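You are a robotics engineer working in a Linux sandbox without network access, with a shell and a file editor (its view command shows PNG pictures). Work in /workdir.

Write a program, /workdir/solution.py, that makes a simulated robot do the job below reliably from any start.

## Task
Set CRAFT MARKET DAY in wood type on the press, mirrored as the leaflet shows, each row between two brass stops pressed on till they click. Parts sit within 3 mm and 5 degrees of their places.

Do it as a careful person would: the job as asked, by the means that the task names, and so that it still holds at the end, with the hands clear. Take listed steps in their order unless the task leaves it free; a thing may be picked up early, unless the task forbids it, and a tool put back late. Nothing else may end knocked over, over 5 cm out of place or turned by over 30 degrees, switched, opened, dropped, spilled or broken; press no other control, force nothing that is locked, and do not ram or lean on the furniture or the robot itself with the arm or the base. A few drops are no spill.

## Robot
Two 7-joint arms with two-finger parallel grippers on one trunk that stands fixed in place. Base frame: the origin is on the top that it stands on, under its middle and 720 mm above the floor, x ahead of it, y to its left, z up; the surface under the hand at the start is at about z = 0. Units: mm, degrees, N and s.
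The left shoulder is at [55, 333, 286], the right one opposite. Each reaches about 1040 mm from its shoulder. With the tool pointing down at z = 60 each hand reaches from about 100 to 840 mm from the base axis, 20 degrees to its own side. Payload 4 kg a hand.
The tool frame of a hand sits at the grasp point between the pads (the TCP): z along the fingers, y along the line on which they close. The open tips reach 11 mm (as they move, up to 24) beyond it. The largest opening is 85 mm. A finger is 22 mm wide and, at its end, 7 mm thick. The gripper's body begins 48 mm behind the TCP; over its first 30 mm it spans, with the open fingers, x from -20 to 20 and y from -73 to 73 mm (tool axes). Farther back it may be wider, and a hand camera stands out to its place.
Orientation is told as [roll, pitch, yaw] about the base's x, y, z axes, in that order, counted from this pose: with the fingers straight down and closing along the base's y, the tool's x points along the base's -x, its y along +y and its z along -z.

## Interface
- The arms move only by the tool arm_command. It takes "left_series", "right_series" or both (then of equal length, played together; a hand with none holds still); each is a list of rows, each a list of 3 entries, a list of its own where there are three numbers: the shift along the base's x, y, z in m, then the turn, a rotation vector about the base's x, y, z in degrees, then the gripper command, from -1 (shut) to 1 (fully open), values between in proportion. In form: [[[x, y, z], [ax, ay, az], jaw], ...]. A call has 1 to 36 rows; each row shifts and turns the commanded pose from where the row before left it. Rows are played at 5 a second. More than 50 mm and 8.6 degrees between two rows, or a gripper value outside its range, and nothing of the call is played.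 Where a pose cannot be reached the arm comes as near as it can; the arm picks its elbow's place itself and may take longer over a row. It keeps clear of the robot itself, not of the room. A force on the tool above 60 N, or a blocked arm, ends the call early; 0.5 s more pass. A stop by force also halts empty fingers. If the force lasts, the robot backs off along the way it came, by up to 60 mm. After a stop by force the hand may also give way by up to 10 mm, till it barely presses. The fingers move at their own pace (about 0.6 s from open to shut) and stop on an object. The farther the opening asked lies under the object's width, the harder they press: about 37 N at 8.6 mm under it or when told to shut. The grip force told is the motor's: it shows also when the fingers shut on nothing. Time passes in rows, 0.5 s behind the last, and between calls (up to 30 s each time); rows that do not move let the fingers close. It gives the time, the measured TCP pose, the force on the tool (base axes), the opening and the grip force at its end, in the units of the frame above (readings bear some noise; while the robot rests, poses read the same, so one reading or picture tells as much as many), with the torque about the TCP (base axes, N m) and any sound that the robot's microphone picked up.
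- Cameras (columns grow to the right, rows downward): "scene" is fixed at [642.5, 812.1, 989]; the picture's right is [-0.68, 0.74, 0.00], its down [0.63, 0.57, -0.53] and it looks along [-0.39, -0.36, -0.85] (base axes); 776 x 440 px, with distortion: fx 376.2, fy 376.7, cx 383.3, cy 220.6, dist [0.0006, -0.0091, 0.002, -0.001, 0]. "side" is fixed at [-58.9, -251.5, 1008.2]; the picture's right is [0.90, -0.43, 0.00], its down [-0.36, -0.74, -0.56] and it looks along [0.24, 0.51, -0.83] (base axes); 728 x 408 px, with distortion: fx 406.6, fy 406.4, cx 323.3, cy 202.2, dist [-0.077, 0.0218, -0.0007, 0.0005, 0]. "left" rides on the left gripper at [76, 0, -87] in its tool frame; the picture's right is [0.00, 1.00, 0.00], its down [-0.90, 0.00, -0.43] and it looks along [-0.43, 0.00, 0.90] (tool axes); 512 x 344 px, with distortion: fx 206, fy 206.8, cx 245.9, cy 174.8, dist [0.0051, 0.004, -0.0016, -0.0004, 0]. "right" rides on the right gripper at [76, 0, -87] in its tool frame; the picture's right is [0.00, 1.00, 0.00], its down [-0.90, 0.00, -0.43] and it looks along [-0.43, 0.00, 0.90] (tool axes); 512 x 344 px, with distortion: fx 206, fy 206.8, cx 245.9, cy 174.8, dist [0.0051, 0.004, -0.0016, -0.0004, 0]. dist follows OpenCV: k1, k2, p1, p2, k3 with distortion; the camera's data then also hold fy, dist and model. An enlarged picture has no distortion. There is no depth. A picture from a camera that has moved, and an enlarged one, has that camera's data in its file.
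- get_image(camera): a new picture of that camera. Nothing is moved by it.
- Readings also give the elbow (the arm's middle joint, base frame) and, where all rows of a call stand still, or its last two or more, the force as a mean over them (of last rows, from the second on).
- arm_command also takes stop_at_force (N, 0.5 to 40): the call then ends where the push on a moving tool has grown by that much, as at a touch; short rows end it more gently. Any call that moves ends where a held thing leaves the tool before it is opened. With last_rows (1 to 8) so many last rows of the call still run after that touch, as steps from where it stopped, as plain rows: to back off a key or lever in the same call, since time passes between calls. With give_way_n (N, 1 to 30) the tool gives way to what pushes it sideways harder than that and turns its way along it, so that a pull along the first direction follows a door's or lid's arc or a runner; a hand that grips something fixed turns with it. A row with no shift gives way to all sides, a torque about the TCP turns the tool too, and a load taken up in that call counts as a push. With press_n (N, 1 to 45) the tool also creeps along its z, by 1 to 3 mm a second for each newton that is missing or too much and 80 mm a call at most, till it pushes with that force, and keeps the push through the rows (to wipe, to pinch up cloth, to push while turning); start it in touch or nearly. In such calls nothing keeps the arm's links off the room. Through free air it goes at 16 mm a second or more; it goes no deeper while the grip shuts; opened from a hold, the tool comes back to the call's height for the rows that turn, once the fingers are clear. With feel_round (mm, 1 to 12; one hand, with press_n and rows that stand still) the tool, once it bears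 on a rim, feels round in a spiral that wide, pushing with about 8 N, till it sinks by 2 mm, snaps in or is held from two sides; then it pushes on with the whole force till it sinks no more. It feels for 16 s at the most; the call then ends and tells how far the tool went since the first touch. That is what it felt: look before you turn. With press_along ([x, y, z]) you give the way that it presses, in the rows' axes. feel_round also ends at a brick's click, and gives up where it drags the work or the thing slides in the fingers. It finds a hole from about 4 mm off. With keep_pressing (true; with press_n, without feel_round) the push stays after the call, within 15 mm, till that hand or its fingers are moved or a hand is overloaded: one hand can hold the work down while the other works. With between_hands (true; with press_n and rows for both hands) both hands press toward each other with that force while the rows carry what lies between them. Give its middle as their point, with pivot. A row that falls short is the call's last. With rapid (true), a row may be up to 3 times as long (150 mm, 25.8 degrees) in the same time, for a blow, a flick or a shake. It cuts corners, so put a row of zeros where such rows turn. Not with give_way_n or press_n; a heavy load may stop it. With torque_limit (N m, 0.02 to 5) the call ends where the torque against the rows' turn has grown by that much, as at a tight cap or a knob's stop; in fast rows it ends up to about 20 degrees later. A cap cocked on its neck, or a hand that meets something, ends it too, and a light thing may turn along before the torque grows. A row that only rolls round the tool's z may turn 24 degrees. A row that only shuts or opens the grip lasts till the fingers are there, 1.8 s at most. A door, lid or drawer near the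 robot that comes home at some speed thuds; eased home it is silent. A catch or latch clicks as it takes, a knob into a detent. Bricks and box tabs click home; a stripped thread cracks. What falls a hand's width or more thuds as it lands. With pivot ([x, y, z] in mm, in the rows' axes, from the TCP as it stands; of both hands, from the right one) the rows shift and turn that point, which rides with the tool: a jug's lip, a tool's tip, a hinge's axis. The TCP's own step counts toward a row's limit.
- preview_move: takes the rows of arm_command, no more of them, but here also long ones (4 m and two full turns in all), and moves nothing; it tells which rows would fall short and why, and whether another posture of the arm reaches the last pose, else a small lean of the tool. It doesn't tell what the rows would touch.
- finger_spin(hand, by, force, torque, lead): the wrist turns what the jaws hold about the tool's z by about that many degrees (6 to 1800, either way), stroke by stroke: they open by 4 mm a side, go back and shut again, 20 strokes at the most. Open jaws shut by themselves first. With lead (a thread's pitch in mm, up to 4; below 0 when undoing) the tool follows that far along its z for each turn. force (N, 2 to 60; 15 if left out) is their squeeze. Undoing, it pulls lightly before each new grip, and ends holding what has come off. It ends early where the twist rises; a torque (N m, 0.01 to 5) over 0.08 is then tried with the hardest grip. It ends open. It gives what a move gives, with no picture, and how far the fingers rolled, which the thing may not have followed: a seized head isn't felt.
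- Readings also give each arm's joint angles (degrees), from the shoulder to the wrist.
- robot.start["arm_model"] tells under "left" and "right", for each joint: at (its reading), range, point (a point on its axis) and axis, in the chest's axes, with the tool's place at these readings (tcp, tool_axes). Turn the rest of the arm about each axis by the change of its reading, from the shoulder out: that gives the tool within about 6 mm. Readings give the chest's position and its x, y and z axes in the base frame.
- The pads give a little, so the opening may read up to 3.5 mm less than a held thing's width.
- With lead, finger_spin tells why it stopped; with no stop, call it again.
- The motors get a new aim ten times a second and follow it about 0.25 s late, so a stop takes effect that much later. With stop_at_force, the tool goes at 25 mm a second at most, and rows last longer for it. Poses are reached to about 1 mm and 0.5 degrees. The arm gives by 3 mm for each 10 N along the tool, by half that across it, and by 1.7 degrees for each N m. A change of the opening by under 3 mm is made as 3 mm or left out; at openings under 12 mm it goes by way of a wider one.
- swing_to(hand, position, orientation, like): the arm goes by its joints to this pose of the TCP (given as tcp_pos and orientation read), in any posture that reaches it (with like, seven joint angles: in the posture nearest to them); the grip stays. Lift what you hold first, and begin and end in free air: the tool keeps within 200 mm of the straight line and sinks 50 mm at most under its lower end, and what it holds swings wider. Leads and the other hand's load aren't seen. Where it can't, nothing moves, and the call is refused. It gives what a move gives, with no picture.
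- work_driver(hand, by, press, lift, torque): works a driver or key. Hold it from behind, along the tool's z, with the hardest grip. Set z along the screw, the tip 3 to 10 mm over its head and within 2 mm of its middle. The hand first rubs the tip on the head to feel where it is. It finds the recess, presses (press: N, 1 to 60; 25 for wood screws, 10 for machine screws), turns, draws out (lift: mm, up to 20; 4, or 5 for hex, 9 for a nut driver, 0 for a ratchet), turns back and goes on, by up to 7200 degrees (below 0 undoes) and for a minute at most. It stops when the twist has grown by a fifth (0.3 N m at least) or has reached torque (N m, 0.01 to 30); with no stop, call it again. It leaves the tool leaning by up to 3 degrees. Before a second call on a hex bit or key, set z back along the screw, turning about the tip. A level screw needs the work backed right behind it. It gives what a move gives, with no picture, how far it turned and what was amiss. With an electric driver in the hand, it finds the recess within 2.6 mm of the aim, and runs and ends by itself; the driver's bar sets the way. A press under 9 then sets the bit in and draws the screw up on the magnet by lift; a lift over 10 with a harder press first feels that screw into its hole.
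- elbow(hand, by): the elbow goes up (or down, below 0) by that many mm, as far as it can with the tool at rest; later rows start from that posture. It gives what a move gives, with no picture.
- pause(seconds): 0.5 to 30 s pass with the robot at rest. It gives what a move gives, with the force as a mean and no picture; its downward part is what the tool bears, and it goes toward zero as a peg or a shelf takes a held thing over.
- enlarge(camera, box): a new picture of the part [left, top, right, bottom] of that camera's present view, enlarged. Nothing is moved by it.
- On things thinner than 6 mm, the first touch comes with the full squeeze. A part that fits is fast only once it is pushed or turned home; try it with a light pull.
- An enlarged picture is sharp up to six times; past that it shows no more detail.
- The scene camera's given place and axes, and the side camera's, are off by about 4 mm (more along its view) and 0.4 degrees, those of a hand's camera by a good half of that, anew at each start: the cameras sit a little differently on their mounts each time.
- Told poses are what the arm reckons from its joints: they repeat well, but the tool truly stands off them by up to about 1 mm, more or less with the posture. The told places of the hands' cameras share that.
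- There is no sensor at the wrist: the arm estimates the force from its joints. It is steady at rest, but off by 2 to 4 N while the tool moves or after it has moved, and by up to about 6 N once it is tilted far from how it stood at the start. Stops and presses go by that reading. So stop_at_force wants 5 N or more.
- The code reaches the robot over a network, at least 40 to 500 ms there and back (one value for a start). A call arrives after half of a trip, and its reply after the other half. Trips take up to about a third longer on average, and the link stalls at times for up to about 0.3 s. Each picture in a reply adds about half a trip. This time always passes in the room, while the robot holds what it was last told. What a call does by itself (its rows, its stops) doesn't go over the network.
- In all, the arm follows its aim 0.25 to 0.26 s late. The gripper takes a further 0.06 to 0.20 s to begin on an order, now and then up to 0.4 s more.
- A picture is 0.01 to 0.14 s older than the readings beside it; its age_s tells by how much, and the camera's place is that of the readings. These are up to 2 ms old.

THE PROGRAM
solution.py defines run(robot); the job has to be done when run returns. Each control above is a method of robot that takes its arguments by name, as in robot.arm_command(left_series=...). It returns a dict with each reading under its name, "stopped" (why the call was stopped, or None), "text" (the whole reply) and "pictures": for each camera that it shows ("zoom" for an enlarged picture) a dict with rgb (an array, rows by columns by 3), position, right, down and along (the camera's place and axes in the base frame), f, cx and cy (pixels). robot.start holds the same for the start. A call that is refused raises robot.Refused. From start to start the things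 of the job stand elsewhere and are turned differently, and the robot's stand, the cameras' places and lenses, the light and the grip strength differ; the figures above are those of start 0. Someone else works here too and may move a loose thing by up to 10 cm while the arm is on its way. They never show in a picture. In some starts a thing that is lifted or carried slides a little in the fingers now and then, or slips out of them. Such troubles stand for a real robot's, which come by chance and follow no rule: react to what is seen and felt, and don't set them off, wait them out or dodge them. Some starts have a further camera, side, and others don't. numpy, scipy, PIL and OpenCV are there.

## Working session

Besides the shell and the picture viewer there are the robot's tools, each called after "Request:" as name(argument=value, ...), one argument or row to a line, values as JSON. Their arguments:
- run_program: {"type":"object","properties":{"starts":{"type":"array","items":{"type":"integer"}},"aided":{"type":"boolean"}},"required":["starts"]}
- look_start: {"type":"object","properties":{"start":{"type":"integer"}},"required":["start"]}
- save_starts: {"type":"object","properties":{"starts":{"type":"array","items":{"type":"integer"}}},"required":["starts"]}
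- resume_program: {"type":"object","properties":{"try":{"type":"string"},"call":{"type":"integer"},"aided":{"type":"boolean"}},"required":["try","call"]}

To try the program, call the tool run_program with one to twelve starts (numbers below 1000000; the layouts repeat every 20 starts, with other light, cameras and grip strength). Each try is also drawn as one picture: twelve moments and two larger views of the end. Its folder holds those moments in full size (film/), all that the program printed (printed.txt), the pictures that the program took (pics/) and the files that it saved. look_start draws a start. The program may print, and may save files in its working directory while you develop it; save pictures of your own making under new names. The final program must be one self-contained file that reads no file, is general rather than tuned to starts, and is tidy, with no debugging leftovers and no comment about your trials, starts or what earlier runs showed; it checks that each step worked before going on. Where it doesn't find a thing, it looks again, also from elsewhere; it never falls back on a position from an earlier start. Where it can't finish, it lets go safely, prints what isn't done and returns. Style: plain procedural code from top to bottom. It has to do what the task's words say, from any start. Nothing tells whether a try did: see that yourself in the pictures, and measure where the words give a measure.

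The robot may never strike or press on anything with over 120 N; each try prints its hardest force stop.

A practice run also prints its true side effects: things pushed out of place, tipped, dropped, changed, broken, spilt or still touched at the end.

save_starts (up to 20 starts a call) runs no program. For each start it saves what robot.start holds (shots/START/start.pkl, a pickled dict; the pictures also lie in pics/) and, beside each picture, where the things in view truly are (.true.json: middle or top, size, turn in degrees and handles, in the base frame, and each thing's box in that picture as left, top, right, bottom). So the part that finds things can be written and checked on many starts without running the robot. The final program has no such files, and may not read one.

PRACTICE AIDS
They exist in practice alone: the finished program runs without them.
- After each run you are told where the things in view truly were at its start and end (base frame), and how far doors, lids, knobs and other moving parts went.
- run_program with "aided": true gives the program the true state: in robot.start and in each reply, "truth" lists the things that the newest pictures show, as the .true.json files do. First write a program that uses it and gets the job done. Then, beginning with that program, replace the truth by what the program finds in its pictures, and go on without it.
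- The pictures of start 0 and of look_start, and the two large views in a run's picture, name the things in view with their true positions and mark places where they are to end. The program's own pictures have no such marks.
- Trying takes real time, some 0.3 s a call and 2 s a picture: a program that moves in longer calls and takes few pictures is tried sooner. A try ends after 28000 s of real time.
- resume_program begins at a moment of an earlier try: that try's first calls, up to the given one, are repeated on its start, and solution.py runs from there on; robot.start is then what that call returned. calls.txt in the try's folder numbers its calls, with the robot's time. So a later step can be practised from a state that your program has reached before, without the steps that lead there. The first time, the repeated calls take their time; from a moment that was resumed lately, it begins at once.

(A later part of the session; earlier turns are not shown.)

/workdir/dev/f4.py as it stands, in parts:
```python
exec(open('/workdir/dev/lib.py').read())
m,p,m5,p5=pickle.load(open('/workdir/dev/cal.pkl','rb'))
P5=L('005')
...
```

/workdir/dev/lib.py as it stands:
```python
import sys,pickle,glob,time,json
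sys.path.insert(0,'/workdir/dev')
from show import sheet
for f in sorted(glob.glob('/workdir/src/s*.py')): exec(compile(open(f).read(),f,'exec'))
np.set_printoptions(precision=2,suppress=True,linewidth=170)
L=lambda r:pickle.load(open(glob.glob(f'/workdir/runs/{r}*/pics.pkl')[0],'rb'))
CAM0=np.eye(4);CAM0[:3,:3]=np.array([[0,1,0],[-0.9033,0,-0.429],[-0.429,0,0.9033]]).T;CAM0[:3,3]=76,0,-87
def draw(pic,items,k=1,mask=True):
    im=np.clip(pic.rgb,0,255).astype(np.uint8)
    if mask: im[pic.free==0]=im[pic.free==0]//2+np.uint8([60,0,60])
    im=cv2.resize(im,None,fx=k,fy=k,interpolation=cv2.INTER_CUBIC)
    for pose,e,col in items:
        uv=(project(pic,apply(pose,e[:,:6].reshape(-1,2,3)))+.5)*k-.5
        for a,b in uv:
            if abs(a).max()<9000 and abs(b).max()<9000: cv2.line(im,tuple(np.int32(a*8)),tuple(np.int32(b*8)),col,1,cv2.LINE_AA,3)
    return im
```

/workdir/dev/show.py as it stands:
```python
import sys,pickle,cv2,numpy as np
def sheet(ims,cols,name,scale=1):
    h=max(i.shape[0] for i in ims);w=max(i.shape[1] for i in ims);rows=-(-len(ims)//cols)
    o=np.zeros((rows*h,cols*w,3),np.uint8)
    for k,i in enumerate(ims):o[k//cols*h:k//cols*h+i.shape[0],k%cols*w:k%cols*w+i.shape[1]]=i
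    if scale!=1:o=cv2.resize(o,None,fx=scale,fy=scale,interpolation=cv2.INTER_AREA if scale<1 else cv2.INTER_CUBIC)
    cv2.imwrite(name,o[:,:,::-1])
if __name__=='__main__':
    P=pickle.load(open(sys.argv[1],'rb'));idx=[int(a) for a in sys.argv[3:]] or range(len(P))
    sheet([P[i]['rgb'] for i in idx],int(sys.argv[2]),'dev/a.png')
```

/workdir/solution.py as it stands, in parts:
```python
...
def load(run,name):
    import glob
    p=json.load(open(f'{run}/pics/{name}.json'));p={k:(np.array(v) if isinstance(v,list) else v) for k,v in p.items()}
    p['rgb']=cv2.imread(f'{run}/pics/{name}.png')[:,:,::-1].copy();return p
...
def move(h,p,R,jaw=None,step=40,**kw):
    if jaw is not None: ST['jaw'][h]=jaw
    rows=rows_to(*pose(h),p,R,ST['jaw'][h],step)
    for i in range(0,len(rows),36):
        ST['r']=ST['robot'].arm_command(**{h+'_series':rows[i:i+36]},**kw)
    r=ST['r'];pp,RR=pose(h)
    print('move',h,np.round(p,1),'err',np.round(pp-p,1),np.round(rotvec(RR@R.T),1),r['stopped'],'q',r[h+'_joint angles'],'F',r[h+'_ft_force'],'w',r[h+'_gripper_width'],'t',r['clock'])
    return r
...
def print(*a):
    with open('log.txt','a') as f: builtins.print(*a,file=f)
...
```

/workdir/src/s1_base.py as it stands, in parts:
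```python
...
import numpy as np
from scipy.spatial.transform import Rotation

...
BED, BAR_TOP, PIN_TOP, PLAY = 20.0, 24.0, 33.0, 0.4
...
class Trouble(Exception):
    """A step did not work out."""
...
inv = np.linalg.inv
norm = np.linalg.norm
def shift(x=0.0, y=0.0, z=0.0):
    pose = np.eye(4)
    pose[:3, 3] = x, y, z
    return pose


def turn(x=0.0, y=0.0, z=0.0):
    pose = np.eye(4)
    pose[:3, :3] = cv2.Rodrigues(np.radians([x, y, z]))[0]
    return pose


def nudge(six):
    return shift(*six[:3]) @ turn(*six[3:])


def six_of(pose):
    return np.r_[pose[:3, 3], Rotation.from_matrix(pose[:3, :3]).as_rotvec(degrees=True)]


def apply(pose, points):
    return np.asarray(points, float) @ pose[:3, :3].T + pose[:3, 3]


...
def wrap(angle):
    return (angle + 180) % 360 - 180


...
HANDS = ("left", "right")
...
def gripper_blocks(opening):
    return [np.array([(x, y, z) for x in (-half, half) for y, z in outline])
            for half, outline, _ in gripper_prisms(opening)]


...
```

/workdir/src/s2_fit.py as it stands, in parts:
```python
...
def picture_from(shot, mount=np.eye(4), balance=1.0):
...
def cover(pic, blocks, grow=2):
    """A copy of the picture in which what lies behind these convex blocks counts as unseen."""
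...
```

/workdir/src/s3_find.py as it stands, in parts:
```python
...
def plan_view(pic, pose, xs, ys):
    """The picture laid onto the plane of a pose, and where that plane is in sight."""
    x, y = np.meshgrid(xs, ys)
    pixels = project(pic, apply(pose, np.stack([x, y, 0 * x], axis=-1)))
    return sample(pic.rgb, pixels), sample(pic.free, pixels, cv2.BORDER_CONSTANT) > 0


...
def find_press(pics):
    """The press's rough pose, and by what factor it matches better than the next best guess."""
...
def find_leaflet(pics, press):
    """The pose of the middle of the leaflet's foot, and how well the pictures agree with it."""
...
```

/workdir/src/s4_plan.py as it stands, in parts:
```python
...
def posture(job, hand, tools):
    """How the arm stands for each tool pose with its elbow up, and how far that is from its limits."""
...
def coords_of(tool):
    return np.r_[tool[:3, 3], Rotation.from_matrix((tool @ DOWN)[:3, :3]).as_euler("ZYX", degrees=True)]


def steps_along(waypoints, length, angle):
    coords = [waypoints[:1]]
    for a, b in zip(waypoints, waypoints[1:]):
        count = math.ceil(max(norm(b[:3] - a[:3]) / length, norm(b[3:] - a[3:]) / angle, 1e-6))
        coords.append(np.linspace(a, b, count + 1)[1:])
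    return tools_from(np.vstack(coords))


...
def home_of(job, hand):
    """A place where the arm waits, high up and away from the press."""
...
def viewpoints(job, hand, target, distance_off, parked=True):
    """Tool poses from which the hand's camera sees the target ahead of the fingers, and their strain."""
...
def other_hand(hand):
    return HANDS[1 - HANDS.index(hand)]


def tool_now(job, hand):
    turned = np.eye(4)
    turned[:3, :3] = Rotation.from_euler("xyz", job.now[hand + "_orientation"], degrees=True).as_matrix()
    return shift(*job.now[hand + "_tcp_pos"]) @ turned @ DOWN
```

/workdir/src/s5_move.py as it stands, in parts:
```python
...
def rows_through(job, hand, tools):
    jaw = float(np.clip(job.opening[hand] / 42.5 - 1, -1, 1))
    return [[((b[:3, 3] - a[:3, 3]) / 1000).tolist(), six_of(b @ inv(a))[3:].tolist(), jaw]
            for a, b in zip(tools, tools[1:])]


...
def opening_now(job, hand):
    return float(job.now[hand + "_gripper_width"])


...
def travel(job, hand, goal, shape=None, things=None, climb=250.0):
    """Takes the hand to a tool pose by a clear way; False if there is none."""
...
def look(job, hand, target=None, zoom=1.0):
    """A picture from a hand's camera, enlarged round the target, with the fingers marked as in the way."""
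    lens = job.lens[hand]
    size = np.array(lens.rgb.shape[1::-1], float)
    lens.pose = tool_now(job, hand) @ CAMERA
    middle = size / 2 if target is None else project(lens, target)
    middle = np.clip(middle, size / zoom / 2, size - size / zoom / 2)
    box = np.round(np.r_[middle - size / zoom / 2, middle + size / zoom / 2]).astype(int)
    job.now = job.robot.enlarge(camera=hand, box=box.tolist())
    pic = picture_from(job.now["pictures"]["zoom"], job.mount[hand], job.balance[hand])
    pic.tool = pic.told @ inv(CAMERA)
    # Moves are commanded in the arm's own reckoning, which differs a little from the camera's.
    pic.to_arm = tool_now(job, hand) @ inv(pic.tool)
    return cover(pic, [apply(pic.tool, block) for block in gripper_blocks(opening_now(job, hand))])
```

View /workdir/dev/a.png

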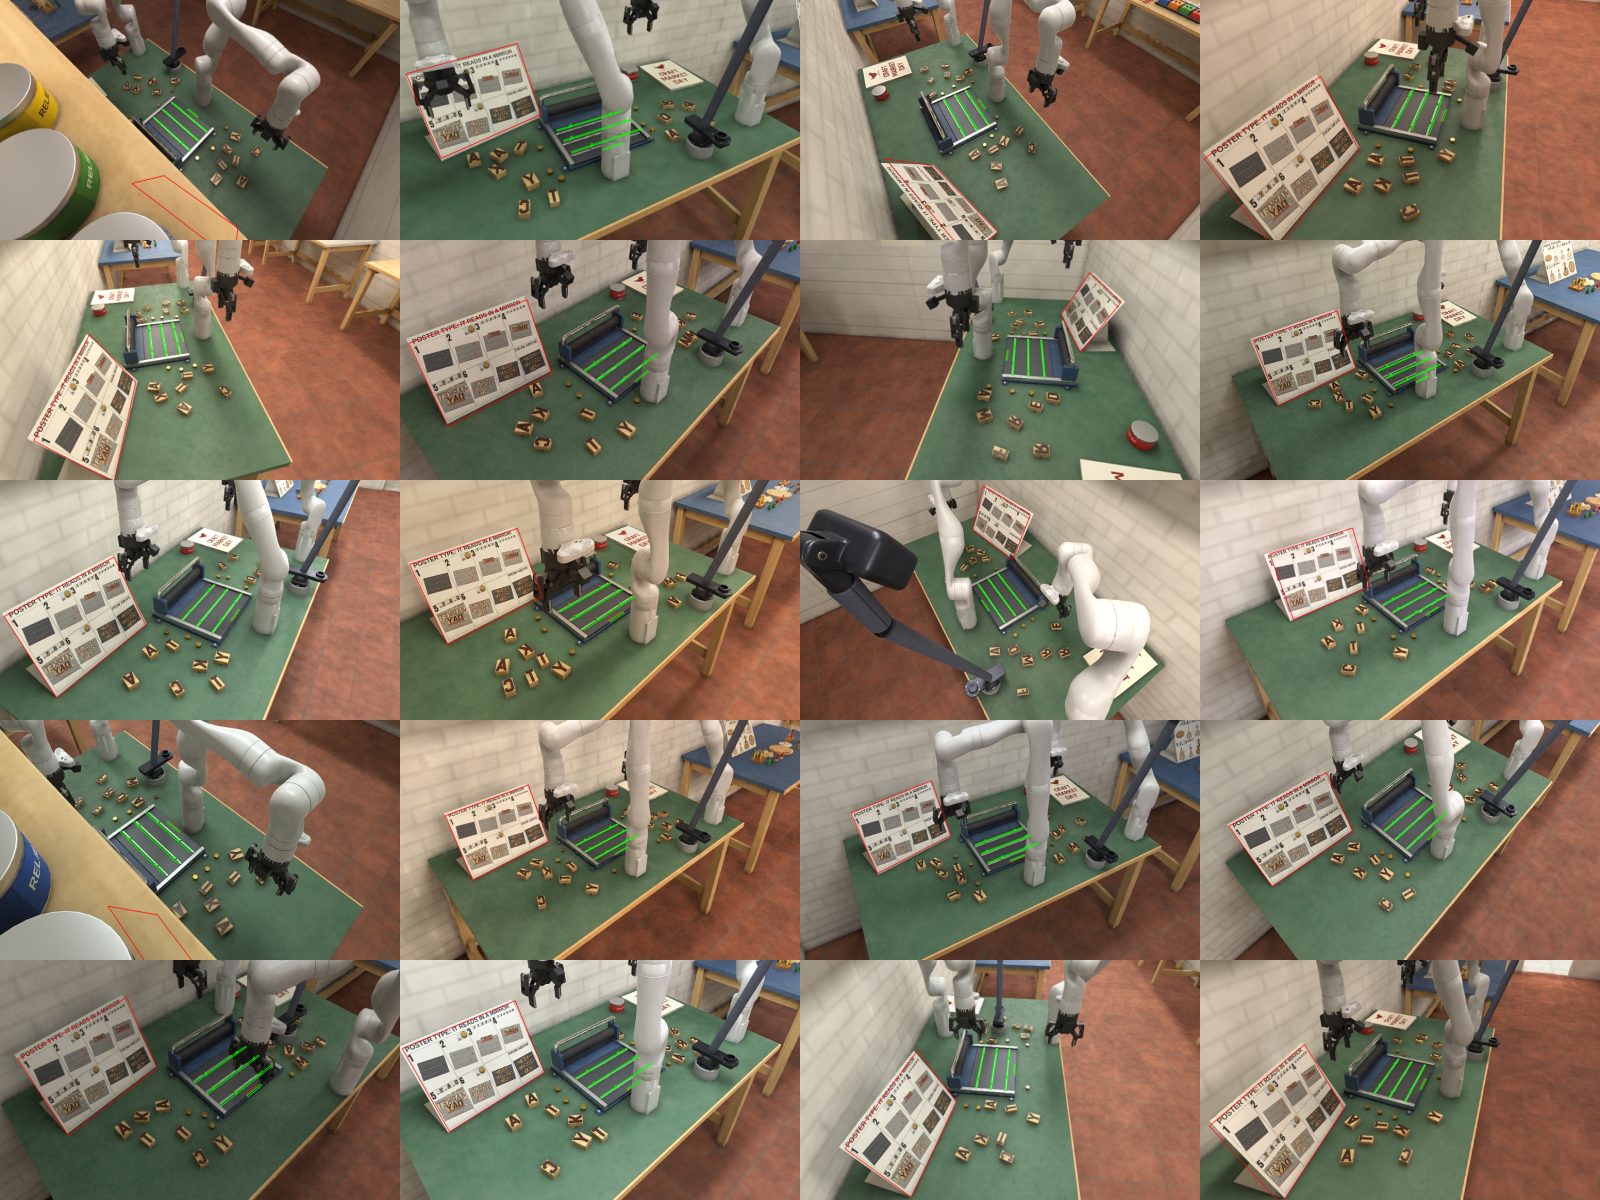

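```bash
cd /workdir; cat > src/s6_prep.py <<'E'
# ---------------------------------------------------------------- getting to know the scene

def new_job(robot):
    start = robot.start
    job = Record(robot=robot, now=start, press=None, leaflet=None, loose=[], placed=[], views=[],
                 lens={}, mount={}, balance={}, opening={}, shoulder={}, twist_sign={}, base_sign={}, home={})
    chest = np.eye(4)
    chest[:3] = np.c_[np.transpose(start["chest axes"]), start["chest position"]]
    for hand in HANDS:
        model = start["arm_model"][hand]
        job.shoulder[hand] = apply(chest, (*model["point"][0][:2], model["point"][1][2]))
        job.twist_sign[hand] = np.sign(np.dot(model["axis"][6], model["tool_axes"][2]))
        job.base_sign[hand] = np.sign(model["axis"][0][2])
        job.lens[hand] = picture_from(start["pictures"][hand])
        job.mount[hand], job.balance[hand], job.opening[hand] = np.eye(4), np.ones(3), 85.0
    for name, shot in start["pictures"].items():
        pic = picture_from(shot)
        if name in HANDS:
            pic = cover(pic, [apply(tool_now(job, name), block) for block in gripper_blocks(85)], 4)
        job.views.append(pic)
    return job


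def park(job, hand):
    """Takes an empty hand to its waiting place, by the joints if its posture allows no other way."""
    home = job.home[hand]
    if norm(six_of(inv(home) @ tool_now(job, hand))) < 6 or travel(job, hand, home):
        return
    here = tool_now(job, hand)
    for height in (380, 340, 300):
        if here[2, 3] > height - 10 or travel(job, hand, shift(z=height - here[2, 3]) @ here):
            break
    else:
        raise Trouble(f"the {hand} hand finds no way up")
    bearing = posture(job, hand, home[None]).bearing[0]
    job.now = job.robot.swing_to(hand=hand, position=(home[:3, 3] + (0, 0, 60)).tolist(),
                                 orientation=[0.0, 0.0, float(coords_of(home)[3])],
                                 like=[float(bearing * job.base_sign[hand]), 0, 0, 105, 0, 75, 0])
    move(job, hand, home)


def reach(job, hand, goal):
    """Takes an empty hand to a tool pose, with the other arm out of the way."""
    park(job, other_hand(hand))
    if travel(job, hand, goal):
        return True
    park(job, hand)
    return travel(job, hand, goal)


def view(job, hand, target, distance_off, zoom, unlike=()):
    """A picture of a place from above, taken with another yaw than those named; None if out of reach."""
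    tools, cost = viewpoints(job, hand, target, distance_off)
    yaws = np.array([coords_of(tool)[3] for tool in tools])
    cost += 0.2 * abs(wrap(yaws - coords_of(tool_now(job, hand))[3])) / 90
    for yaw in unlike:
        cost += 4 * np.maximum(1 - abs(wrap(yaws - yaw)) / 75, 0)
    for index in np.argsort(cost)[:9:3]:
        if np.isfinite(cost[index]) and reach(job, hand, tools[index]):
            return look(job, hand, target, zoom)
    return None


def solve_mounts(job, sightings):
    """The press's pose and the cameras' true places on the hands, from sightings of the press."""
    def unpack(values):
        mounts = {hand: nudge(values[3 + 6 * k:9 + 6 * k]) for k, hand in enumerate(HANDS)}
        return job.press @ shift(*values[:2]) @ turn(z=values[2]), mounts

    def misfit(values):
        press, mounts = unpack(values)
        errors = [six_of(inv(press) @ told @ mounts[hand] @ seen) / (0.5, 0.5, 0.5, 0.3, 0.3, 0.1)
                  for hand, told, seen in sightings]
        return np.concatenate(errors + [values[3:] / np.tile((1.5, 1.5, 3, 0.3, 0.3, 0.3), 2)])

    job.press, job.mount = unpack(least_squares(misfit, np.zeros(15), loss="soft_l1").x)


def calibrate(job):
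    """Each hand looks at the press from three sides."""
    pics, sightings = [], []
    for hand in HANDS:
        yaws = []
        for _ in range(5):
            pic = view(job, hand, apply(job.press, (0, 0, BAR_TOP)), 250, 1.5, yaws)
            if pic is None:
                break
            yaws.append(coords_of(pic.tool)[3])
            pose, share = fit(pic, job.press, press_edges, (10, 10, 4, 0.3, 0.3, 3),
                              [(0, 20, 2), (1, 20, 2), (2, 6, 3), (5, 4, 1)])
            if share > 0.5:
                pics.append((hand, pic))
                sightings.append((hand, pic.told, inv(pic.pose) @ pose))
                solve_mounts(job, sightings)
            if sum(h == hand for h, _ in pics) == 3:
                break
    if not pics:
        raise Trouble("the press is not where it seemed to be")
    for k, (hand, pic) in enumerate(pics):
        pic.pose = pic.told @ job.mount[hand]
        pose, _ = fit(pic, job.press, press_edges, (2, 2, 2, 0.2, 0.2, 0.5))
        sightings[k] = (hand, pic.told, inv(pic.pose) @ pose)
        rgb, seen = plan_view(pic, pose @ shift(z=BED), np.arange(-130, 131, 5), np.array([-50, -36, -22, 22, 36, 50]))
        grey = np.median(rgb[seen], axis=0)
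        job.balance[hand] = job.balance[hand] * (grey.mean() / grey) ** (1 / sum(h == hand for h, _ in pics))
    solve_mounts(job, sightings)


E
sed -i 's/^from scipy.spatial.transform import Rotation/from scipy.optimize import least_squares\n&/' src/s1_base.py
cat > dev/hooks.py <<'E'
import pickle as _pk, time as _tm, traceback as _tb
np.set_printoptions(precision=2,suppress=True,linewidth=200)
_LOG=open('log.txt','a',buffering=1);_PICS=[];_J=[None];_T0=_tm.time()
def log(*a):
    j=_J[0];print(f"[{j.now['clock'] if j else 0:6.1f} {_tm.time()-_T0:4.0f} p{len(_PICS)}]",*a,file=_LOG)
def _wrap(name,after):
    f=globals()[name]
    def g(*a,**k):
        r=f(*a,**k);after(r,*a,**k);return r
    globals()[name]=g
def _newjob(r,robot): _J[0]=r
_wrap('new_job',_newjob)
def _look(r,job,hand,*a,**k):
    _PICS.append(dict(shot=job.now['pictures']['zoom'],hand=hand,mount=job.mount[hand].copy(),balance=job.balance[hand].copy(),opening=opening_now(job,hand),press=job.press.copy(),truth=job.now.get('truth'),
        placed=[(p.kind,p.pose.copy()) for p in job.placed],loose=[(p.kind,p.pose.copy()) for p in job.loose],fits=[]))
_wrap('look',_look)
def _play(r,job,hand,rows,**k):
    n=job.now
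    if not r or 'Sound' in n['text'] or 'sound' in n['text'] or 'short' in n['text']: log('  play',hand,k,n['stopped'],coords_of(tool_now(job,hand)),n[hand+'_ft_force'],[l for l in n['text'].split('\n') if 'ound' in l or 'short' in l][:3])
_wrap('play',_play)
def _travel(r,job,hand,goal,*a,**k): log(' travel',hand,coords_of(goal).round(),r,job.now[hand+'_joint angles'])
_wrap('travel',_travel)
def can_follow(job,hand,waypoints):
    reply=job.robot.preview_move(**{hand+"_series":rows_through(job,hand,steps_along(waypoints,400,60))})
    ok="fall short" not in reply["text"]
    if not ok: log('  preview',hand,waypoints.round().astype(int).tolist(),reply['text'][:230])
    return ok
def _save(): _pk.dump(_PICS,open('pics.pkl','wb'))
E
cat > dev/x1.py <<'E'
def run(robot):
    try:
        job=new_job(robot)
        job.press,r=find_press(job.views);job.leaflet,q=find_leaflet(job.views,job.press)
        for hand in HANDS: job.home[hand]=home_of(job,hand)
        log('press',six_of(job.press),r,q,[coords_of(h) for h in job.home.values()])
        _wrap('fit',lambda r,*a,**k:log('  fit',six_of(inv(job.press)@r[0]),round(r[1],2)))
        calibrate(job)
        log('cal',six_of(job.press),[six_of(m) for m in job.mount.values()],job.balance)
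        for x,y in ((340,110),(340,-110),(0,-200),(-340,-110),(-340,90)):
            t=apply(job.press,(x,y,20))
            hand=min(HANDS,key=lambda h:viewpoints(job,h,t,320)[1].min())
            log('survey',x,y,hand,view(job,hand,t,320,1.3) is not None)
    except Exception: log(_tb.format_exc())
    _save()
E
cat > build.sh <<'E'
#!/bin/bash
cd /workdir; cat src/s*.py "$@" > solution.py; python3 -m py_compile solution.py && wc -l solution.py
E
chmod +x build.sh; ./build.sh dev/hooks.py dev/x1.py
python3 - <<'E'
exec(open('/workdir/dev/lib.py').read())
lay=pickle.load(open('/workdir/dev/lay.pkl','rb'));A=[]
for s in range(20):
    tr=json.load(open(glob.glob(f'/workdir/shots/{s}/pics/*scene*.true.json')[0]))['things']
    A+=[apply(inv(lay[s][0]),t['centre']) for t in tr]
A=np.array(A)
for m in (A[:,0]<0,A[:,0]>0):print(np.percentile(A[m,:2],[0,2,50,98,100],axis=0).T)
E
```

```text
832 solution.py
[[-503.   -482.22 -349.   -216.   -154.  ]
 [-228.   -217.88  -33.    122.44  133.  ]]
[[  83.    171.54  299.    484.84  510.  ]
 [-214.   -200.1   -42.    183.36  202.  ]]
```

Request:
run_program(
  starts=[5,18],
)

```text
start 5: the program crashed; ended at 17 s after 6 calls; force stops 0; side effects: none; picture: runs/010_start5/film.png
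truly, at the start (base frame, mm): wooden letter c middle [174.0, 763.0, 12.0], turned -53.0 degrees; wooden letter r middle [306.0, -113.0, 12.0], turned -40.0 degrees; wooden letter a middle [377.0, 640.0, 12.0], turned -110.0 degrees; wooden letter f middle [223.0, -198.0, 12.0], turned -73.0 degrees; wooden letter t middle [54.0, 654.0, 12.0], turned -95.0 degrees; wooden letter m middle [134.0, -60.0, 12.0], turned -101.0 degrees; wooden letter a middle [266.0, 772.0, 12.0], turned -54.0 degrees; wooden letter r middle [224.0, -109.0, 12.0], turned -111.0 degrees; wooden letter k middle [274.0, 697.0, 12.0], turned -66.0 degrees; wooden letter e middle [413.0, -5.0, 12.0], turned -80.0 degrees; wooden letter t middle [156.0, 582.0, 12.0], turned -72.0 degrees; wooden letter d middle [247.0, 31.0, 12.0], turned -109.0 degrees; wooden letter a middle [126.0, 4.0, 12.0], turned -85.0 degrees; wooden letter y middle [17.0, 531.0, 12.0], turned -86.0 degrees; brass stop middle [144.0, 68.0, 7.0], turned -156.0 degrees; brass stop middle [211.0, 92.0, 7.0], turned -80.0 degrees
truly, at the end (base frame, mm): wooden letter c middle [174.0, 763.0, 12.0], turned -53.0 degrees; wooden letter r middle [306.0, -113.0, 12.0], turned -40.0 degrees; wooden letter a middle [377.0, 640.0, 12.0], turned -110.0 degrees; wooden letter f middle [223.0, -198.0, 12.0], turned -73.0 degrees; wooden letter t middle [54.0, 654.0, 12.0], turned -95.0 degrees; wooden letter m middle [134.0, -60.0, 12.0], turned -101.0 degrees; wooden letter a middle [266.0, 772.0, 12.0], turned -54.0 degrees; wooden letter r middle [224.0, -109.0, 12.0], turned -111.0 degrees; wooden letter k middle [274.0, 697.0, 12.0], turned -66.0 degrees; wooden letter e middle [413.0, -5.0, 12.0], turned -80.0 degrees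; wooden letter t middle [156.0, 582.0, 12.0], turned -72.0 degrees; wooden letter d middle [247.0, 31.0, 12.0], turned -109.0 degrees; wooden letter a middle [126.0, 4.0, 12.0], turned -85.0 degrees; wooden letter y middle [17.0, 531.0, 12.0], turned -86.0 degrees; brass stop middle [144.0, 68.0, 7.0], turned -156.0 degrees; brass stop middle [211.0, 92.0, 7.0], turned -80.0 degrees
Traceback (most recent call last):
  File "solution.py", line 825, in run
    calibrate(job)
    ~~~~~~~~~^^^^^
  File "solution.py", line 766, in calibrate
    pic = view(job, hand, apply(job.press, (0, 0, BAR_TOP)), 250, 1.5, yaws)
  File "solution.py", line 741, in view
    return look(job, hand, target, zoom)
  File "solution.py", line 798, in g
    r=f(*a,**k);after(r,*a,**k);return r
  File "solution.py", line 678, in look
    pic.to_arm = tool_now(job, hand) @ inv(pic.tool)
                 ~~~~~~~~^^^^^^^^^^^
  File "solution.py", line 605, in tool_now
    turned[:3, :3] = Rotation.from_euler("xyz", job.now[hand + "_orientation"], degrees=True).as_matrix()
                                                ~~~~~~~^^^^^^^^^^^^^^^^^^^^^^^
KeyError: 'left_orientation'

During handling of the above exception, another exception occurred:

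Traceback (most recent call last):
  File "solution.py", line 831, in run
    except Exception: log(_tb.format_exc())
                      ~~~^^^^^^^^^^^^^^^^^^
  File "solution.py", line 794, in log
    j=_J[0];print(f"[{j.now['clock'] if j else 0:6.1f} {_tm.time()-_T0:4.0f} p{len(_PICS)}]",*a,file=_LOG)
                      ~~~~~^^^^^^^^^
KeyError: 'clock'

start 18: the program crashed; ended at 17 s after 7 calls; force stops 0; side effects: none; picture: runs/010_start18/film.png
truly, at the start (base frame, mm): wooden letter c middle [817.0, 111.0, 12.0], turned 161.0 degrees; wooden letter r middle [-55.0, -101.0, 12.0], turned -163.0 degrees; wooden letter a middle [582.0, 19.0, 12.0], turned 176.0 degrees; wooden letter f middle [-123.0, 12.0, 12.0], turned 163.0 degrees; wooden letter t middle [745.0, 83.0, 12.0], turned -105.0 degrees; wooden letter m middle [-20.0, 187.0, 12.0], turned 165.0 degrees; wooden letter a middle [821.0, -61.0, 12.0], turned 161.0 degrees; wooden letter r middle [-33.0, 112.0, 12.0], turned 164.0 degrees; wooden letter k middle [753.0, 1.0, 12.0], turned 165.0 degrees; wooden letter e middle [40.0, -87.0, 12.0], turned 93.0 degrees; wooden letter t middle [593.0, 113.0, 12.0], turned -163.0 degrees; wooden letter d middle [126.0, -29.0, 12.0], turned 171.0 degrees; wooden letter a middle [62.0, 167.0, 12.0], turned -172.0 degrees; wooden letter y middle [633.0, 215.0, 12.0], turned 166.0 degrees; brass stop middle [138.0, 184.0, 7.0], turned 143.0 degrees; brass stop middle [140.0, -92.0, 7.0], turned -153.0 degrees
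truly, at the end (base frame, mm): wooden letter c middle [817.0, 111.0, 12.0], turned 161.0 degrees; wooden letter r middle [-55.0, -101.0, 12.0], turned -163.0 degrees; wooden letter a middle [582.0, 19.0, 12.0], turned 176.0 degrees; wooden letter f middle [-123.0, 12.0, 12.0], turned 163.0 degrees; wooden letter t middle [745.0, 83.0, 12.0], turned -105.0 degrees; wooden letter m middle [-20.0, 187.0, 12.0], turned 165.0 degrees; wooden letter a middle [821.0, -61.0, 12.0], turned 161.0 degrees; wooden letter r middle [-33.0, 112.0, 12.0], turned 164.0 degrees; wooden letter k middle [753.0, 1.0, 12.0], turned 165.0 degrees; wooden letter e middle [40.0, -87.0, 12.0], turned 93.0 degrees; wooden letter t middle [593.0, 113.0, 12.0], turned -163.0 degrees; wooden letter d middle [126.0, -29.0, 12.0], turned 171.0 degrees; wooden letter a middle [62.0, 167.0, 12.0], turned -172.0 degrees; wooden letter y middle [633.0, 215.0, 12.0], turned 166.0 degrees; brass stop middle [138.0, 184.0, 7.0], turned 143.0 degrees; brass stop middle [140.0, -92.0, 7.0], turned -153.0 degrees
Traceback (most recent call last):
  File "solution.py", line 825, in run
    calibrate(job)
    ~~~~~~~~~^^^^^
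  File "solution.py", line 766, in calibrate
    pic = view(job, hand, apply(job.press, (0, 0, BAR_TOP)), 250, 1.5, yaws)
  File "solution.py", line 741, in view
    return look(job, hand, target, zoom)
  File "solution.py", line 798, in g
    r=f(*a,**k);after(r,*a,**k);return r
  File "solution.py", line 678, in look
    pic.to_arm = tool_now(job, hand) @ inv(pic.tool)
                 ~~~~~~~~^^^^^^^^^^^
  File "solution.py", line 605, in tool_now
    turned[:3, :3] = Rotation.from_euler("xyz", job.now[hand + "_orientation"], degrees=True).as_matrix()
                                                ~~~~~~~^^^^^^^^^^^^^^^^^^^^^^^
KeyError: 'left_orientation'

During handling of the above exception, another exception occurred:

Traceback (most recent call last):
  File "solution.py", line 831, in run
    except Exception: log(_tb.format_exc())
                      ~~~^^^^^^^^^^^^^^^^^^
  File "solution.py", line 794, in log
    j=_J[0];print(f"[{j.now['clock'] if j else 0:6.1f} {_tm.time()-_T0:4.0f} p{len(_PICS)}]",*a,file=_LOG)
                      ~~~~~^^^^^^^^^
KeyError: 'clock'
```

```bash
cd /workdir; python3 - <<'E'
s=open('src/s5_move.py').read()
s=s.replace('''    job.now = job.robot.enlarge(camera=hand, box=box.tolist())
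    pic = picture_from(job.now["pictures"]["zoom"], job.mount[hand], job.balance[hand])
''','''    shot = job.robot.enlarge(camera=hand, box=box.tolist())["pictures"]["zoom"]
    pic = picture_from(shot, job.mount[hand], job.balance[hand])
''')
open('src/s5_move.py','w').write(s)
s=open('dev/hooks.py').read()
s=s.replace("def _newjob(r,robot): _J[0]=r","""_LAST=[None]
def _newjob(r,robot):
    _J[0]=r;e=robot.enlarge
    def enlarge(**k): _LAST[0]=e(**k);return _LAST[0]
    robot.enlarge=enlarge""").replace("job.now['pictures']['zoom']","_LAST[0]['pictures']['zoom']").replace("job.now.get('truth')","_LAST[0].get('truth')")
open('dev/hooks.py','w').write(s)
E
./build.sh dev/hooks.py dev/x1.py
```

```text
836 solution.py
```

Request:
run_program(
  starts=[5,18],
)

```text
start 5: the program ran to its end; ended at 100 s after 47 calls; force stops 0; side effects: none; picture: runs/011_start5/film.png
truly, at the start (base frame, mm): wooden letter c middle [174.0, 763.0, 12.0], turned -53.0 degrees; wooden letter r middle [306.0, -113.0, 12.0], turned -40.0 degrees; wooden letter a middle [377.0, 640.0, 12.0], turned -110.0 degrees; wooden letter f middle [223.0, -198.0, 12.0], turned -73.0 degrees; wooden letter t middle [54.0, 654.0, 12.0], turned -95.0 degrees; wooden letter m middle [134.0, -60.0, 12.0], turned -101.0 degrees; wooden letter a middle [266.0, 772.0, 12.0], turned -54.0 degrees; wooden letter r middle [224.0, -109.0, 12.0], turned -111.0 degrees; wooden letter k middle [274.0, 697.0, 12.0], turned -66.0 degrees; wooden letter e middle [413.0, -5.0, 12.0], turned -80.0 degrees; wooden letter t middle [156.0, 582.0, 12.0], turned -72.0 degrees; wooden letter d middle [247.0, 31.0, 12.0], turned -109.0 degrees; wooden letter a middle [126.0, 4.0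, 12.0], turned -85.0 degrees; wooden letter y middle [17.0, 531.0, 12.0], turned -86.0 degrees; brass stop middle [144.0, 68.0, 7.0], turned -156.0 degrees; brass stop middle [211.0, 92.0, 7.0], turned -80.0 degrees
truly, at the end (base frame, mm): wooden letter c middle [174.0, 763.0, 12.0], turned -53.0 degrees; wooden letter r middle [306.0, -113.0, 12.0], turned -40.0 degrees; wooden letter a middle [377.0, 640.0, 12.0], turned -110.0 degrees; wooden letter f middle [223.0, -198.0, 12.0], turned -73.0 degrees; wooden letter t middle [54.0, 654.0, 12.0], turned -95.0 degrees; wooden letter m middle [134.0, -60.0, 12.0], turned -101.0 degrees; wooden letter a middle [266.0, 772.0, 12.0], turned -54.0 degrees; wooden letter r middle [224.0, -109.0, 12.0], turned -111.0 degrees; wooden letter k middle [274.0, 697.0, 12.0], turned -66.0 degrees; wooden letter e middle [413.0, -5.0, 12.0], turned -80.0 degrees; wooden letter t middle [156.0, 582.0, 12.0], turned -72.0 degrees; wooden letter d middle [247.0, 31.0, 12.0], turned -109.0 degrees; wooden letter a middle [126.0, 4.0, 12.0], turned -85.0 degrees; wooden letter y middle [17.0, 531.0, 12.0], turned -86.0 degrees; brass stop middle [144.0, 68.0, 7.0], turned -156.0 degrees; brass stop middle [211.0, 92.0, 7.0], turned -80.0 degrees

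start 18: the program ran to its end; ended at 55 s after 30 calls; force stops 0; side effects: none; picture: runs/011_start18/film.png
truly, at the start (base frame, mm): wooden letter c middle [817.0, 111.0, 12.0], turned 161.0 degrees; wooden letter r middle [-55.0, -101.0, 12.0], turned -163.0 degrees; wooden letter a middle [582.0, 19.0, 12.0], turned 176.0 degrees; wooden letter f middle [-123.0, 12.0, 12.0], turned 163.0 degrees; wooden letter t middle [745.0, 83.0, 12.0], turned -105.0 degrees; wooden letter m middle [-20.0, 187.0, 12.0], turned 165.0 degrees; wooden letter a middle [821.0, -61.0, 12.0], turned 161.0 degrees; wooden letter r middle [-33.0, 112.0, 12.0], turned 164.0 degrees; wooden letter k middle [753.0, 1.0, 12.0], turned 165.0 degrees; wooden letter e middle [40.0, -87.0, 12.0], turned 93.0 degrees; wooden letter t middle [593.0, 113.0, 12.0], turned -163.0 degrees; wooden letter d middle [126.0, -29.0, 12.0], turned 171.0 degrees; wooden letter a middle [62.0, 167.0, 12.0], turned -172.0 degrees; wooden letter y middle [633.0, 215.0, 12.0], turned 166.0 degrees; brass stop middle [138.0, 184.0, 7.0], turned 143.0 degrees; brass stop middle [140.0, -92.0, 7.0], turned -153.0 degrees
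truly, at the end (base frame, mm): wooden letter c middle [817.0, 111.0, 12.0], turned 161.0 degrees; wooden letter r middle [-55.0, -101.0, 12.0], turned -163.0 degrees; wooden letter a middle [582.0, 19.0, 12.0], turned 176.0 degrees; wooden letter f middle [-123.0, 12.0, 12.0], turned 163.0 degrees; wooden letter t middle [745.0, 83.0, 12.0], turned -105.0 degrees; wooden letter m middle [-20.0, 187.0, 12.0], turned 165.0 degrees; wooden letter a middle [821.0, -61.0, 12.0], turned 161.0 degrees; wooden letter r middle [-33.0, 112.0, 12.0], turned 164.0 degrees; wooden letter k middle [753.0, 1.0, 12.0], turned 165.0 degrees; wooden letter e middle [40.0, -87.0, 12.0], turned 93.0 degrees; wooden letter t middle [593.0, 113.0, 12.0], turned -163.0 degrees; wooden letter d middle [126.0, -29.0, 12.0], turned 171.0 degrees; wooden letter a middle [62.0, 167.0, 12.0], turned -172.0 degrees; wooden letter y middle [633.0, 215.0, 12.0], turned 166.0 degrees; brass stop middle [138.0, 184.0, 7.0], turned 143.0 degrees; brass stop middle [140.0, -92.0, 7.0], turned -153.0 degrees
```

```bash
cd /workdir; cat runs/011_start5/log.txt runs/011_start18/log.txt 2>/dev/null | cut -c1-330; ls runs
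```

```text
[   0.0    2 p0] press [244. 294.   0.  -0.  -0. -90.] 2.452328 0.853564282495139 [array([-192.76,  542.2 ,  310.  ,  -40.  ,    0.  ,    0.  ]), array([ 312.56, -542.04,  310.  ,  140.  ,    0.  ,    0.  ])]
[   7.9    5 p0]  travel right [ 313. -542.  310.  140.    0.    0.] True [9.2, 4.0, 53.8, 103.5, -3.5, 74.4, 5.4]
[  17.1    9 p0]  travel left [270. 320. 174.  45.  10.   0.] True [13.0, 3.8, 20.8, 132.2, -9.1, 52.7, 148.9]
[  17.1   10 p1]   fit [-4.31 -2.79  2.84  0.11  0.11 -0.02] 0.88
[  24.2   13 p1]  travel left [251. 263. 174. -75.  10.   0.] True [0.9, 4.2, -30.5, 132.8, 11.5, 51.7, -144.6]
[  24.2   14 p2]   fit [-1.28 -0.12 -0.13  0.4  -0.01  0.08] 0.95
[  27.1   15 p2]  travel left [ 233.  294.  178. -150.    0.    0.] True [-2.2, -7.0, -11.4, 140.1, -2.2, 46.6, -37.3]
[  27.1   15 p3]   fit [-0.07 -0.25  0.33  0.14  0.07 -0.01] 0.96
[  32.2   17 p3]  travel left [-193.  542.  310.  -40.    0.    0.] True [-33.1, -18.0, 89.8, 103.6, 18.7, 77.5, -21.2]
[  36.6   20 p3]  travel right [ 211.  246.  165. -120.   20.    0.] True [66.6, 35.6, -19.0, 90.3, 28.9, 39.7, -40.7]
[  36.6   20 p4]   fit [-0.26 -1.36 -0.58  0.24 -0.05 -0.29] 0.96
[  39.5   22 p4]  travel right [285. 256. 165. -45.  20.   0.] True [36.5, 57.3, -55.5, 65.4, 28.8, 65.3, 54.1]
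[  39.5   23 p5]   fit [-1.76  1.11  0.38  0.4  -0.14  0.01] 0.95
[  42.4   24 p5]  travel right [250. 304. 178.  30.   0.   0.] True [59.7, 64.1, -55.8, 38.7, 48.4, 91.5, 119.1]
[  42.4   24 p6]   fit [-1.22  0.01  0.89  0.23  0.04 -0.1 ] 0.89
[  42.4   25 p6]   fit [ 1.03  0.13  0.06  0.05  0.03 -0.03] 0.88
[  42.4   25 p6]   fit [ 0.27  0.03 -0.08  0.17 -0.03  0.05] 0.93
[  42.4   25 p6]   fit [0.32 0.28 0.15 0.07 0.03 0.  ] 0.96
[  42.4   25 p6]   fit [-0.45 -1.03 -0.34  0.11  0.02  0.01] 0.96
[  42.4   25 p6]   fit [-0.38  0.    0.01  0.15 -0.06  0.03] 0.91
[  42.4   25 p6]   fit [-0.44 -0.07  0.61  0.1   0.03 -0.06] 0.89
[  42.4   25 p6] cal [241.33 299.79   0.    -0.    -0.   -90.13] [array([ 0.46, -0.02,  2.92,  0.05, -0.09,  0.11]), array([-0.12, -0.03, -0.1 ,  0.15, -0.01, -0.15])] {'left': array([0.97, 1.01, 1.03]), 'right': array([1.02, 1.  , 0.99])}
[  50.1   28 p6]  travel right [ 313. -542.  310.  140.    0.    0.] True [-41.7, 3.9, -1.8, 102.2, 0.4, 73.5, -0.3]
[  64.0   35 p6]  travel left [418. -40. 231.   0.  20.   0.] True [34.9, 43.6, -8.4, 59.7, -7.3, 92.1, 138.9]
[  64.0   36 p7] survey 340 110 left True
[  66.5   37 p7]  travel left [198. -40. 231.   0.  20.   0.] True [46.9, 24.3, -13.2, 94.4, -12.7, 72.5, 125.3]
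[  66.5   37 p8] survey 340 -110 left True
[  66.5   38 p8]  travel left [-193.  542.  310.  -40.    0.    0.] False [46.9, 24.3, -13.2, 94.4, -12.7, 72.5, 125.3]
[  68.4   38 p8]  travel left [200. -41. 380.   0.  20.  -0.] True [47.5, 18.6, -12.8, 74.6, -13.5, 97.1, 119.3]
[  88.5   47 p8]  travel right [ 41. 165. 195. -90.  40.   0.] True [117.8, 17.0, 30.1, 129.6, 57.9, -8.8, -62.1]
[  88.5   48 p9] survey 0 -200 right True
[  94.8   50 p9]  travel right [ 313. -542.  310.  140.    0.    0.] True [75.7, -41.0, 71.0, 103.8, 38.4, 91.2, -49.1]
[  98.0   52 p9]  travel left [180. 592. 231. -45.  20.   0.] True [-104.9, 8.9, -66.5, 122.2, 32.2, 61.0, -114.0]
[  98.0   52 p10] survey -340 -110 left True
[  99.9   53 p10]  travel left [380. 592. 231. -45.  20.   0.] True [-61.1, 33.5, -56.0, 95.0, 43.3, 83.0, -140.6]
[  99.9   54 p11] survey -340 90 left True
[   0.0    2 p0] press [349.   9.   0.   0.   0. 180.] 2.147287 0.8950023009893315 [array([ 312.79,  542.22,  310.  , -140.  ,    0.  ,    0.  ]), array([ 320. , -329.9,  310. ,  180. ,    0. ,    0. ])]
[   0.0    3 p0]  travel right [ 320. -330.  310.  180.    0.    0.] False [12.8, 25.3, -28.7, 84.3, 12.3, 73.5, 137.3]
[   4.5    5 p0]  travel right [451. -87. 380.   0.   0.   0.] True [13.6, 22.9, -29.8, 67.3, 11.1, 92.4, 139.2]
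[  16.2   11 p0]  travel left [411.   9. 165.   0.  20.   0.] True [6.3, 57.5, -64.8, 74.6, 32.7, 85.8, 113.2]
[  16.2   11 p1]   fit [-1.57 -0.57  4.15  0.51  0.19 -0.28] 0.93
[  19.9   13 p1]  travel left [366.  70. 165.  75.  20.  -0.] True [-14.6, 32.9, -57.0, 113.3, 12.9, 40.3, 59.6]
[  19.9   13 p2]   fit [ 1.56  1.2   0.69  0.12 -0.19 -0.02] 0.92
[  23.2   15 p2]  travel left [297.  40. 165. 150.  20.   0.] True [64.4, 10.7, 7.2, 130.1, 20.2, 22.9, -45.2]
[  23.2   16 p3]   fit [ 0.16  0.27 -0.07  0.31 -0.04 -0.18] 0.94
[  26.6   17 p3]  travel left [ 313.  542.  310. -140.    0.    0.] True [25.3, 5.4, 72.9, 103.9, -5.7, 74.3, 9.3]
[  26.6   19 p3]  travel right [289.   9. 165. 180.  20.   0.] False [-2.6, -5.6, -2.5, 111.4, 0.1, 74.3, 0.2]
[  26.6   20 p3]  travel right [289.   9. 165. 180.  20.   0.] False [-2.6, -5.6, -2.5, 111.4, 0.1, 74.3, 0.2]
[  26.6   21 p3]  travel right [291.  25. 165. 165.  20.   0.] False [-2.6, -5.6, -2.5, 111.4, 0.1, 74.3, 0.2]
[  26.6   23 p3]  travel right [291.  25. 165. 165.  20.   0.] False [-2.6, -5.6, -2.5, 111.4, 0.1, 74.3, 0.2]
[  26.6   24 p3]  travel right [ 297.  -22.  165. -150.   20.    0.] False [-2.6, -5.6, -2.5, 111.4, 0.1, 74.3, 0.2]
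[  26.6   26 p3]  travel right [ 297.  -22.  165. -150.   20.    0.] False [-2.6, -5.6, -2.5, 111.4, 0.1, 74.3, 0.2]
[  26.6   26 p3]   fit [ 0.03 -0.1  -0.19  0.21  0.09  0.06] 0.91
[  26.6   26 p3]   fit [-0.06 -0.03  0.42  0.06 -0.01  0.03] 0.92
[  26.6   26 p3]   fit [ 0.05  0.03 -0.01  0.14 -0.03 -0.13] 0.93
[  26.6   26 p3] cal [350.46   9.13   0.     0.     0.   179.68] [array([-0.52, -0.4 ,  4.39,  0.03,  0.01, -0.01]), array([0., 0., 0., 0., 0., 0.])] {'left': array([1.01, 1.  , 1.  ]), 'right': array([1., 1., 1.])}
[  40.9   32 p3]  travel left [ -11. -120.  240. -135.   10.    0.] True [93.4, 29.9, -14.2, 80.8, 11.8, 79.0, -154.4]
[  40.9   33 p4] survey 340 110 left True
[  47.0   36 p4]  travel left [-54. 138. 231. 165.  20.   0.] True [31.3, -19.4, -90.7, 122.0, -0.2, 63.6, -106.0]
[  47.0   37 p5] survey 340 -110 left True
[  50.3   38 p5]  travel left [323. 217. 240. 165.  10.   0.] True [38.3, -5.6, 12.5, 126.2, 4.0, 49.4, -13.2]
[  50.3   39 p6] survey 0 -200 left True
[  53.3   40 p6]  travel left [626. 135. 231. 165.  20.   0.] True [30.2, 29.6, 16.0, 85.4, -9.3, 46.3, 2.8]
[  53.3   41 p7] survey -340 -110 left True
[  55.2   42 p7]  travel left [625. -65. 231. 165.  20.   0.] True [46.6, 43.2, 17.7, 61.0, -6.0, 58.5, -18.0]
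[  55.2   42 p8] survey -340 90 left True
002_start1
003_start1
004_start5
005_start5
006_start18
007_start18
008_start18
009_start5
010_start18
010_start5
011_start18
011_start5
```

```bash
cd /workdir; cat > dev/f7.py <<'E'
exec(open('/workdir/dev/lib.py').read())
m,p,m5,p5=pickle.load(open('/workdir/dev/cal.pkl','rb'))
P=L('007');ims=[]
for s in P[16:19]:
    pic=picture_from(s,m)
    rgb,seen=plan_view(pic,p@shift(0,488,0)@turn(x=90),np.arange(-900,900,3),np.arange(1000,0,-3))
    im=(rgb*seen[...,None]).astype(np.uint8).copy()
    for X in range(-800,900,200): cv2.putText(im,str(X),((X+900)//3-10,12),0,.35,(255,0,0));cv2.line(im,((X+900)//3,14),((X+900)//3,24),(255,0,0))
    for z in range(200,1000,200): cv2.putText(im,str(z),(2,(1000-z)//3+3),0,.35,(255,0,0))
    ims+=[s['rgb'],im];print(apply(inv(p),pic.pose[:3,3]))
sheet(ims,2,'/workdir/dev/a.png')
E
python3 dev/f7.py
```

```text
[ -29.88 -197.65  357.92]
[  47.61 -166.35  358.22]
[-150.93 -198.5   457.85]
```

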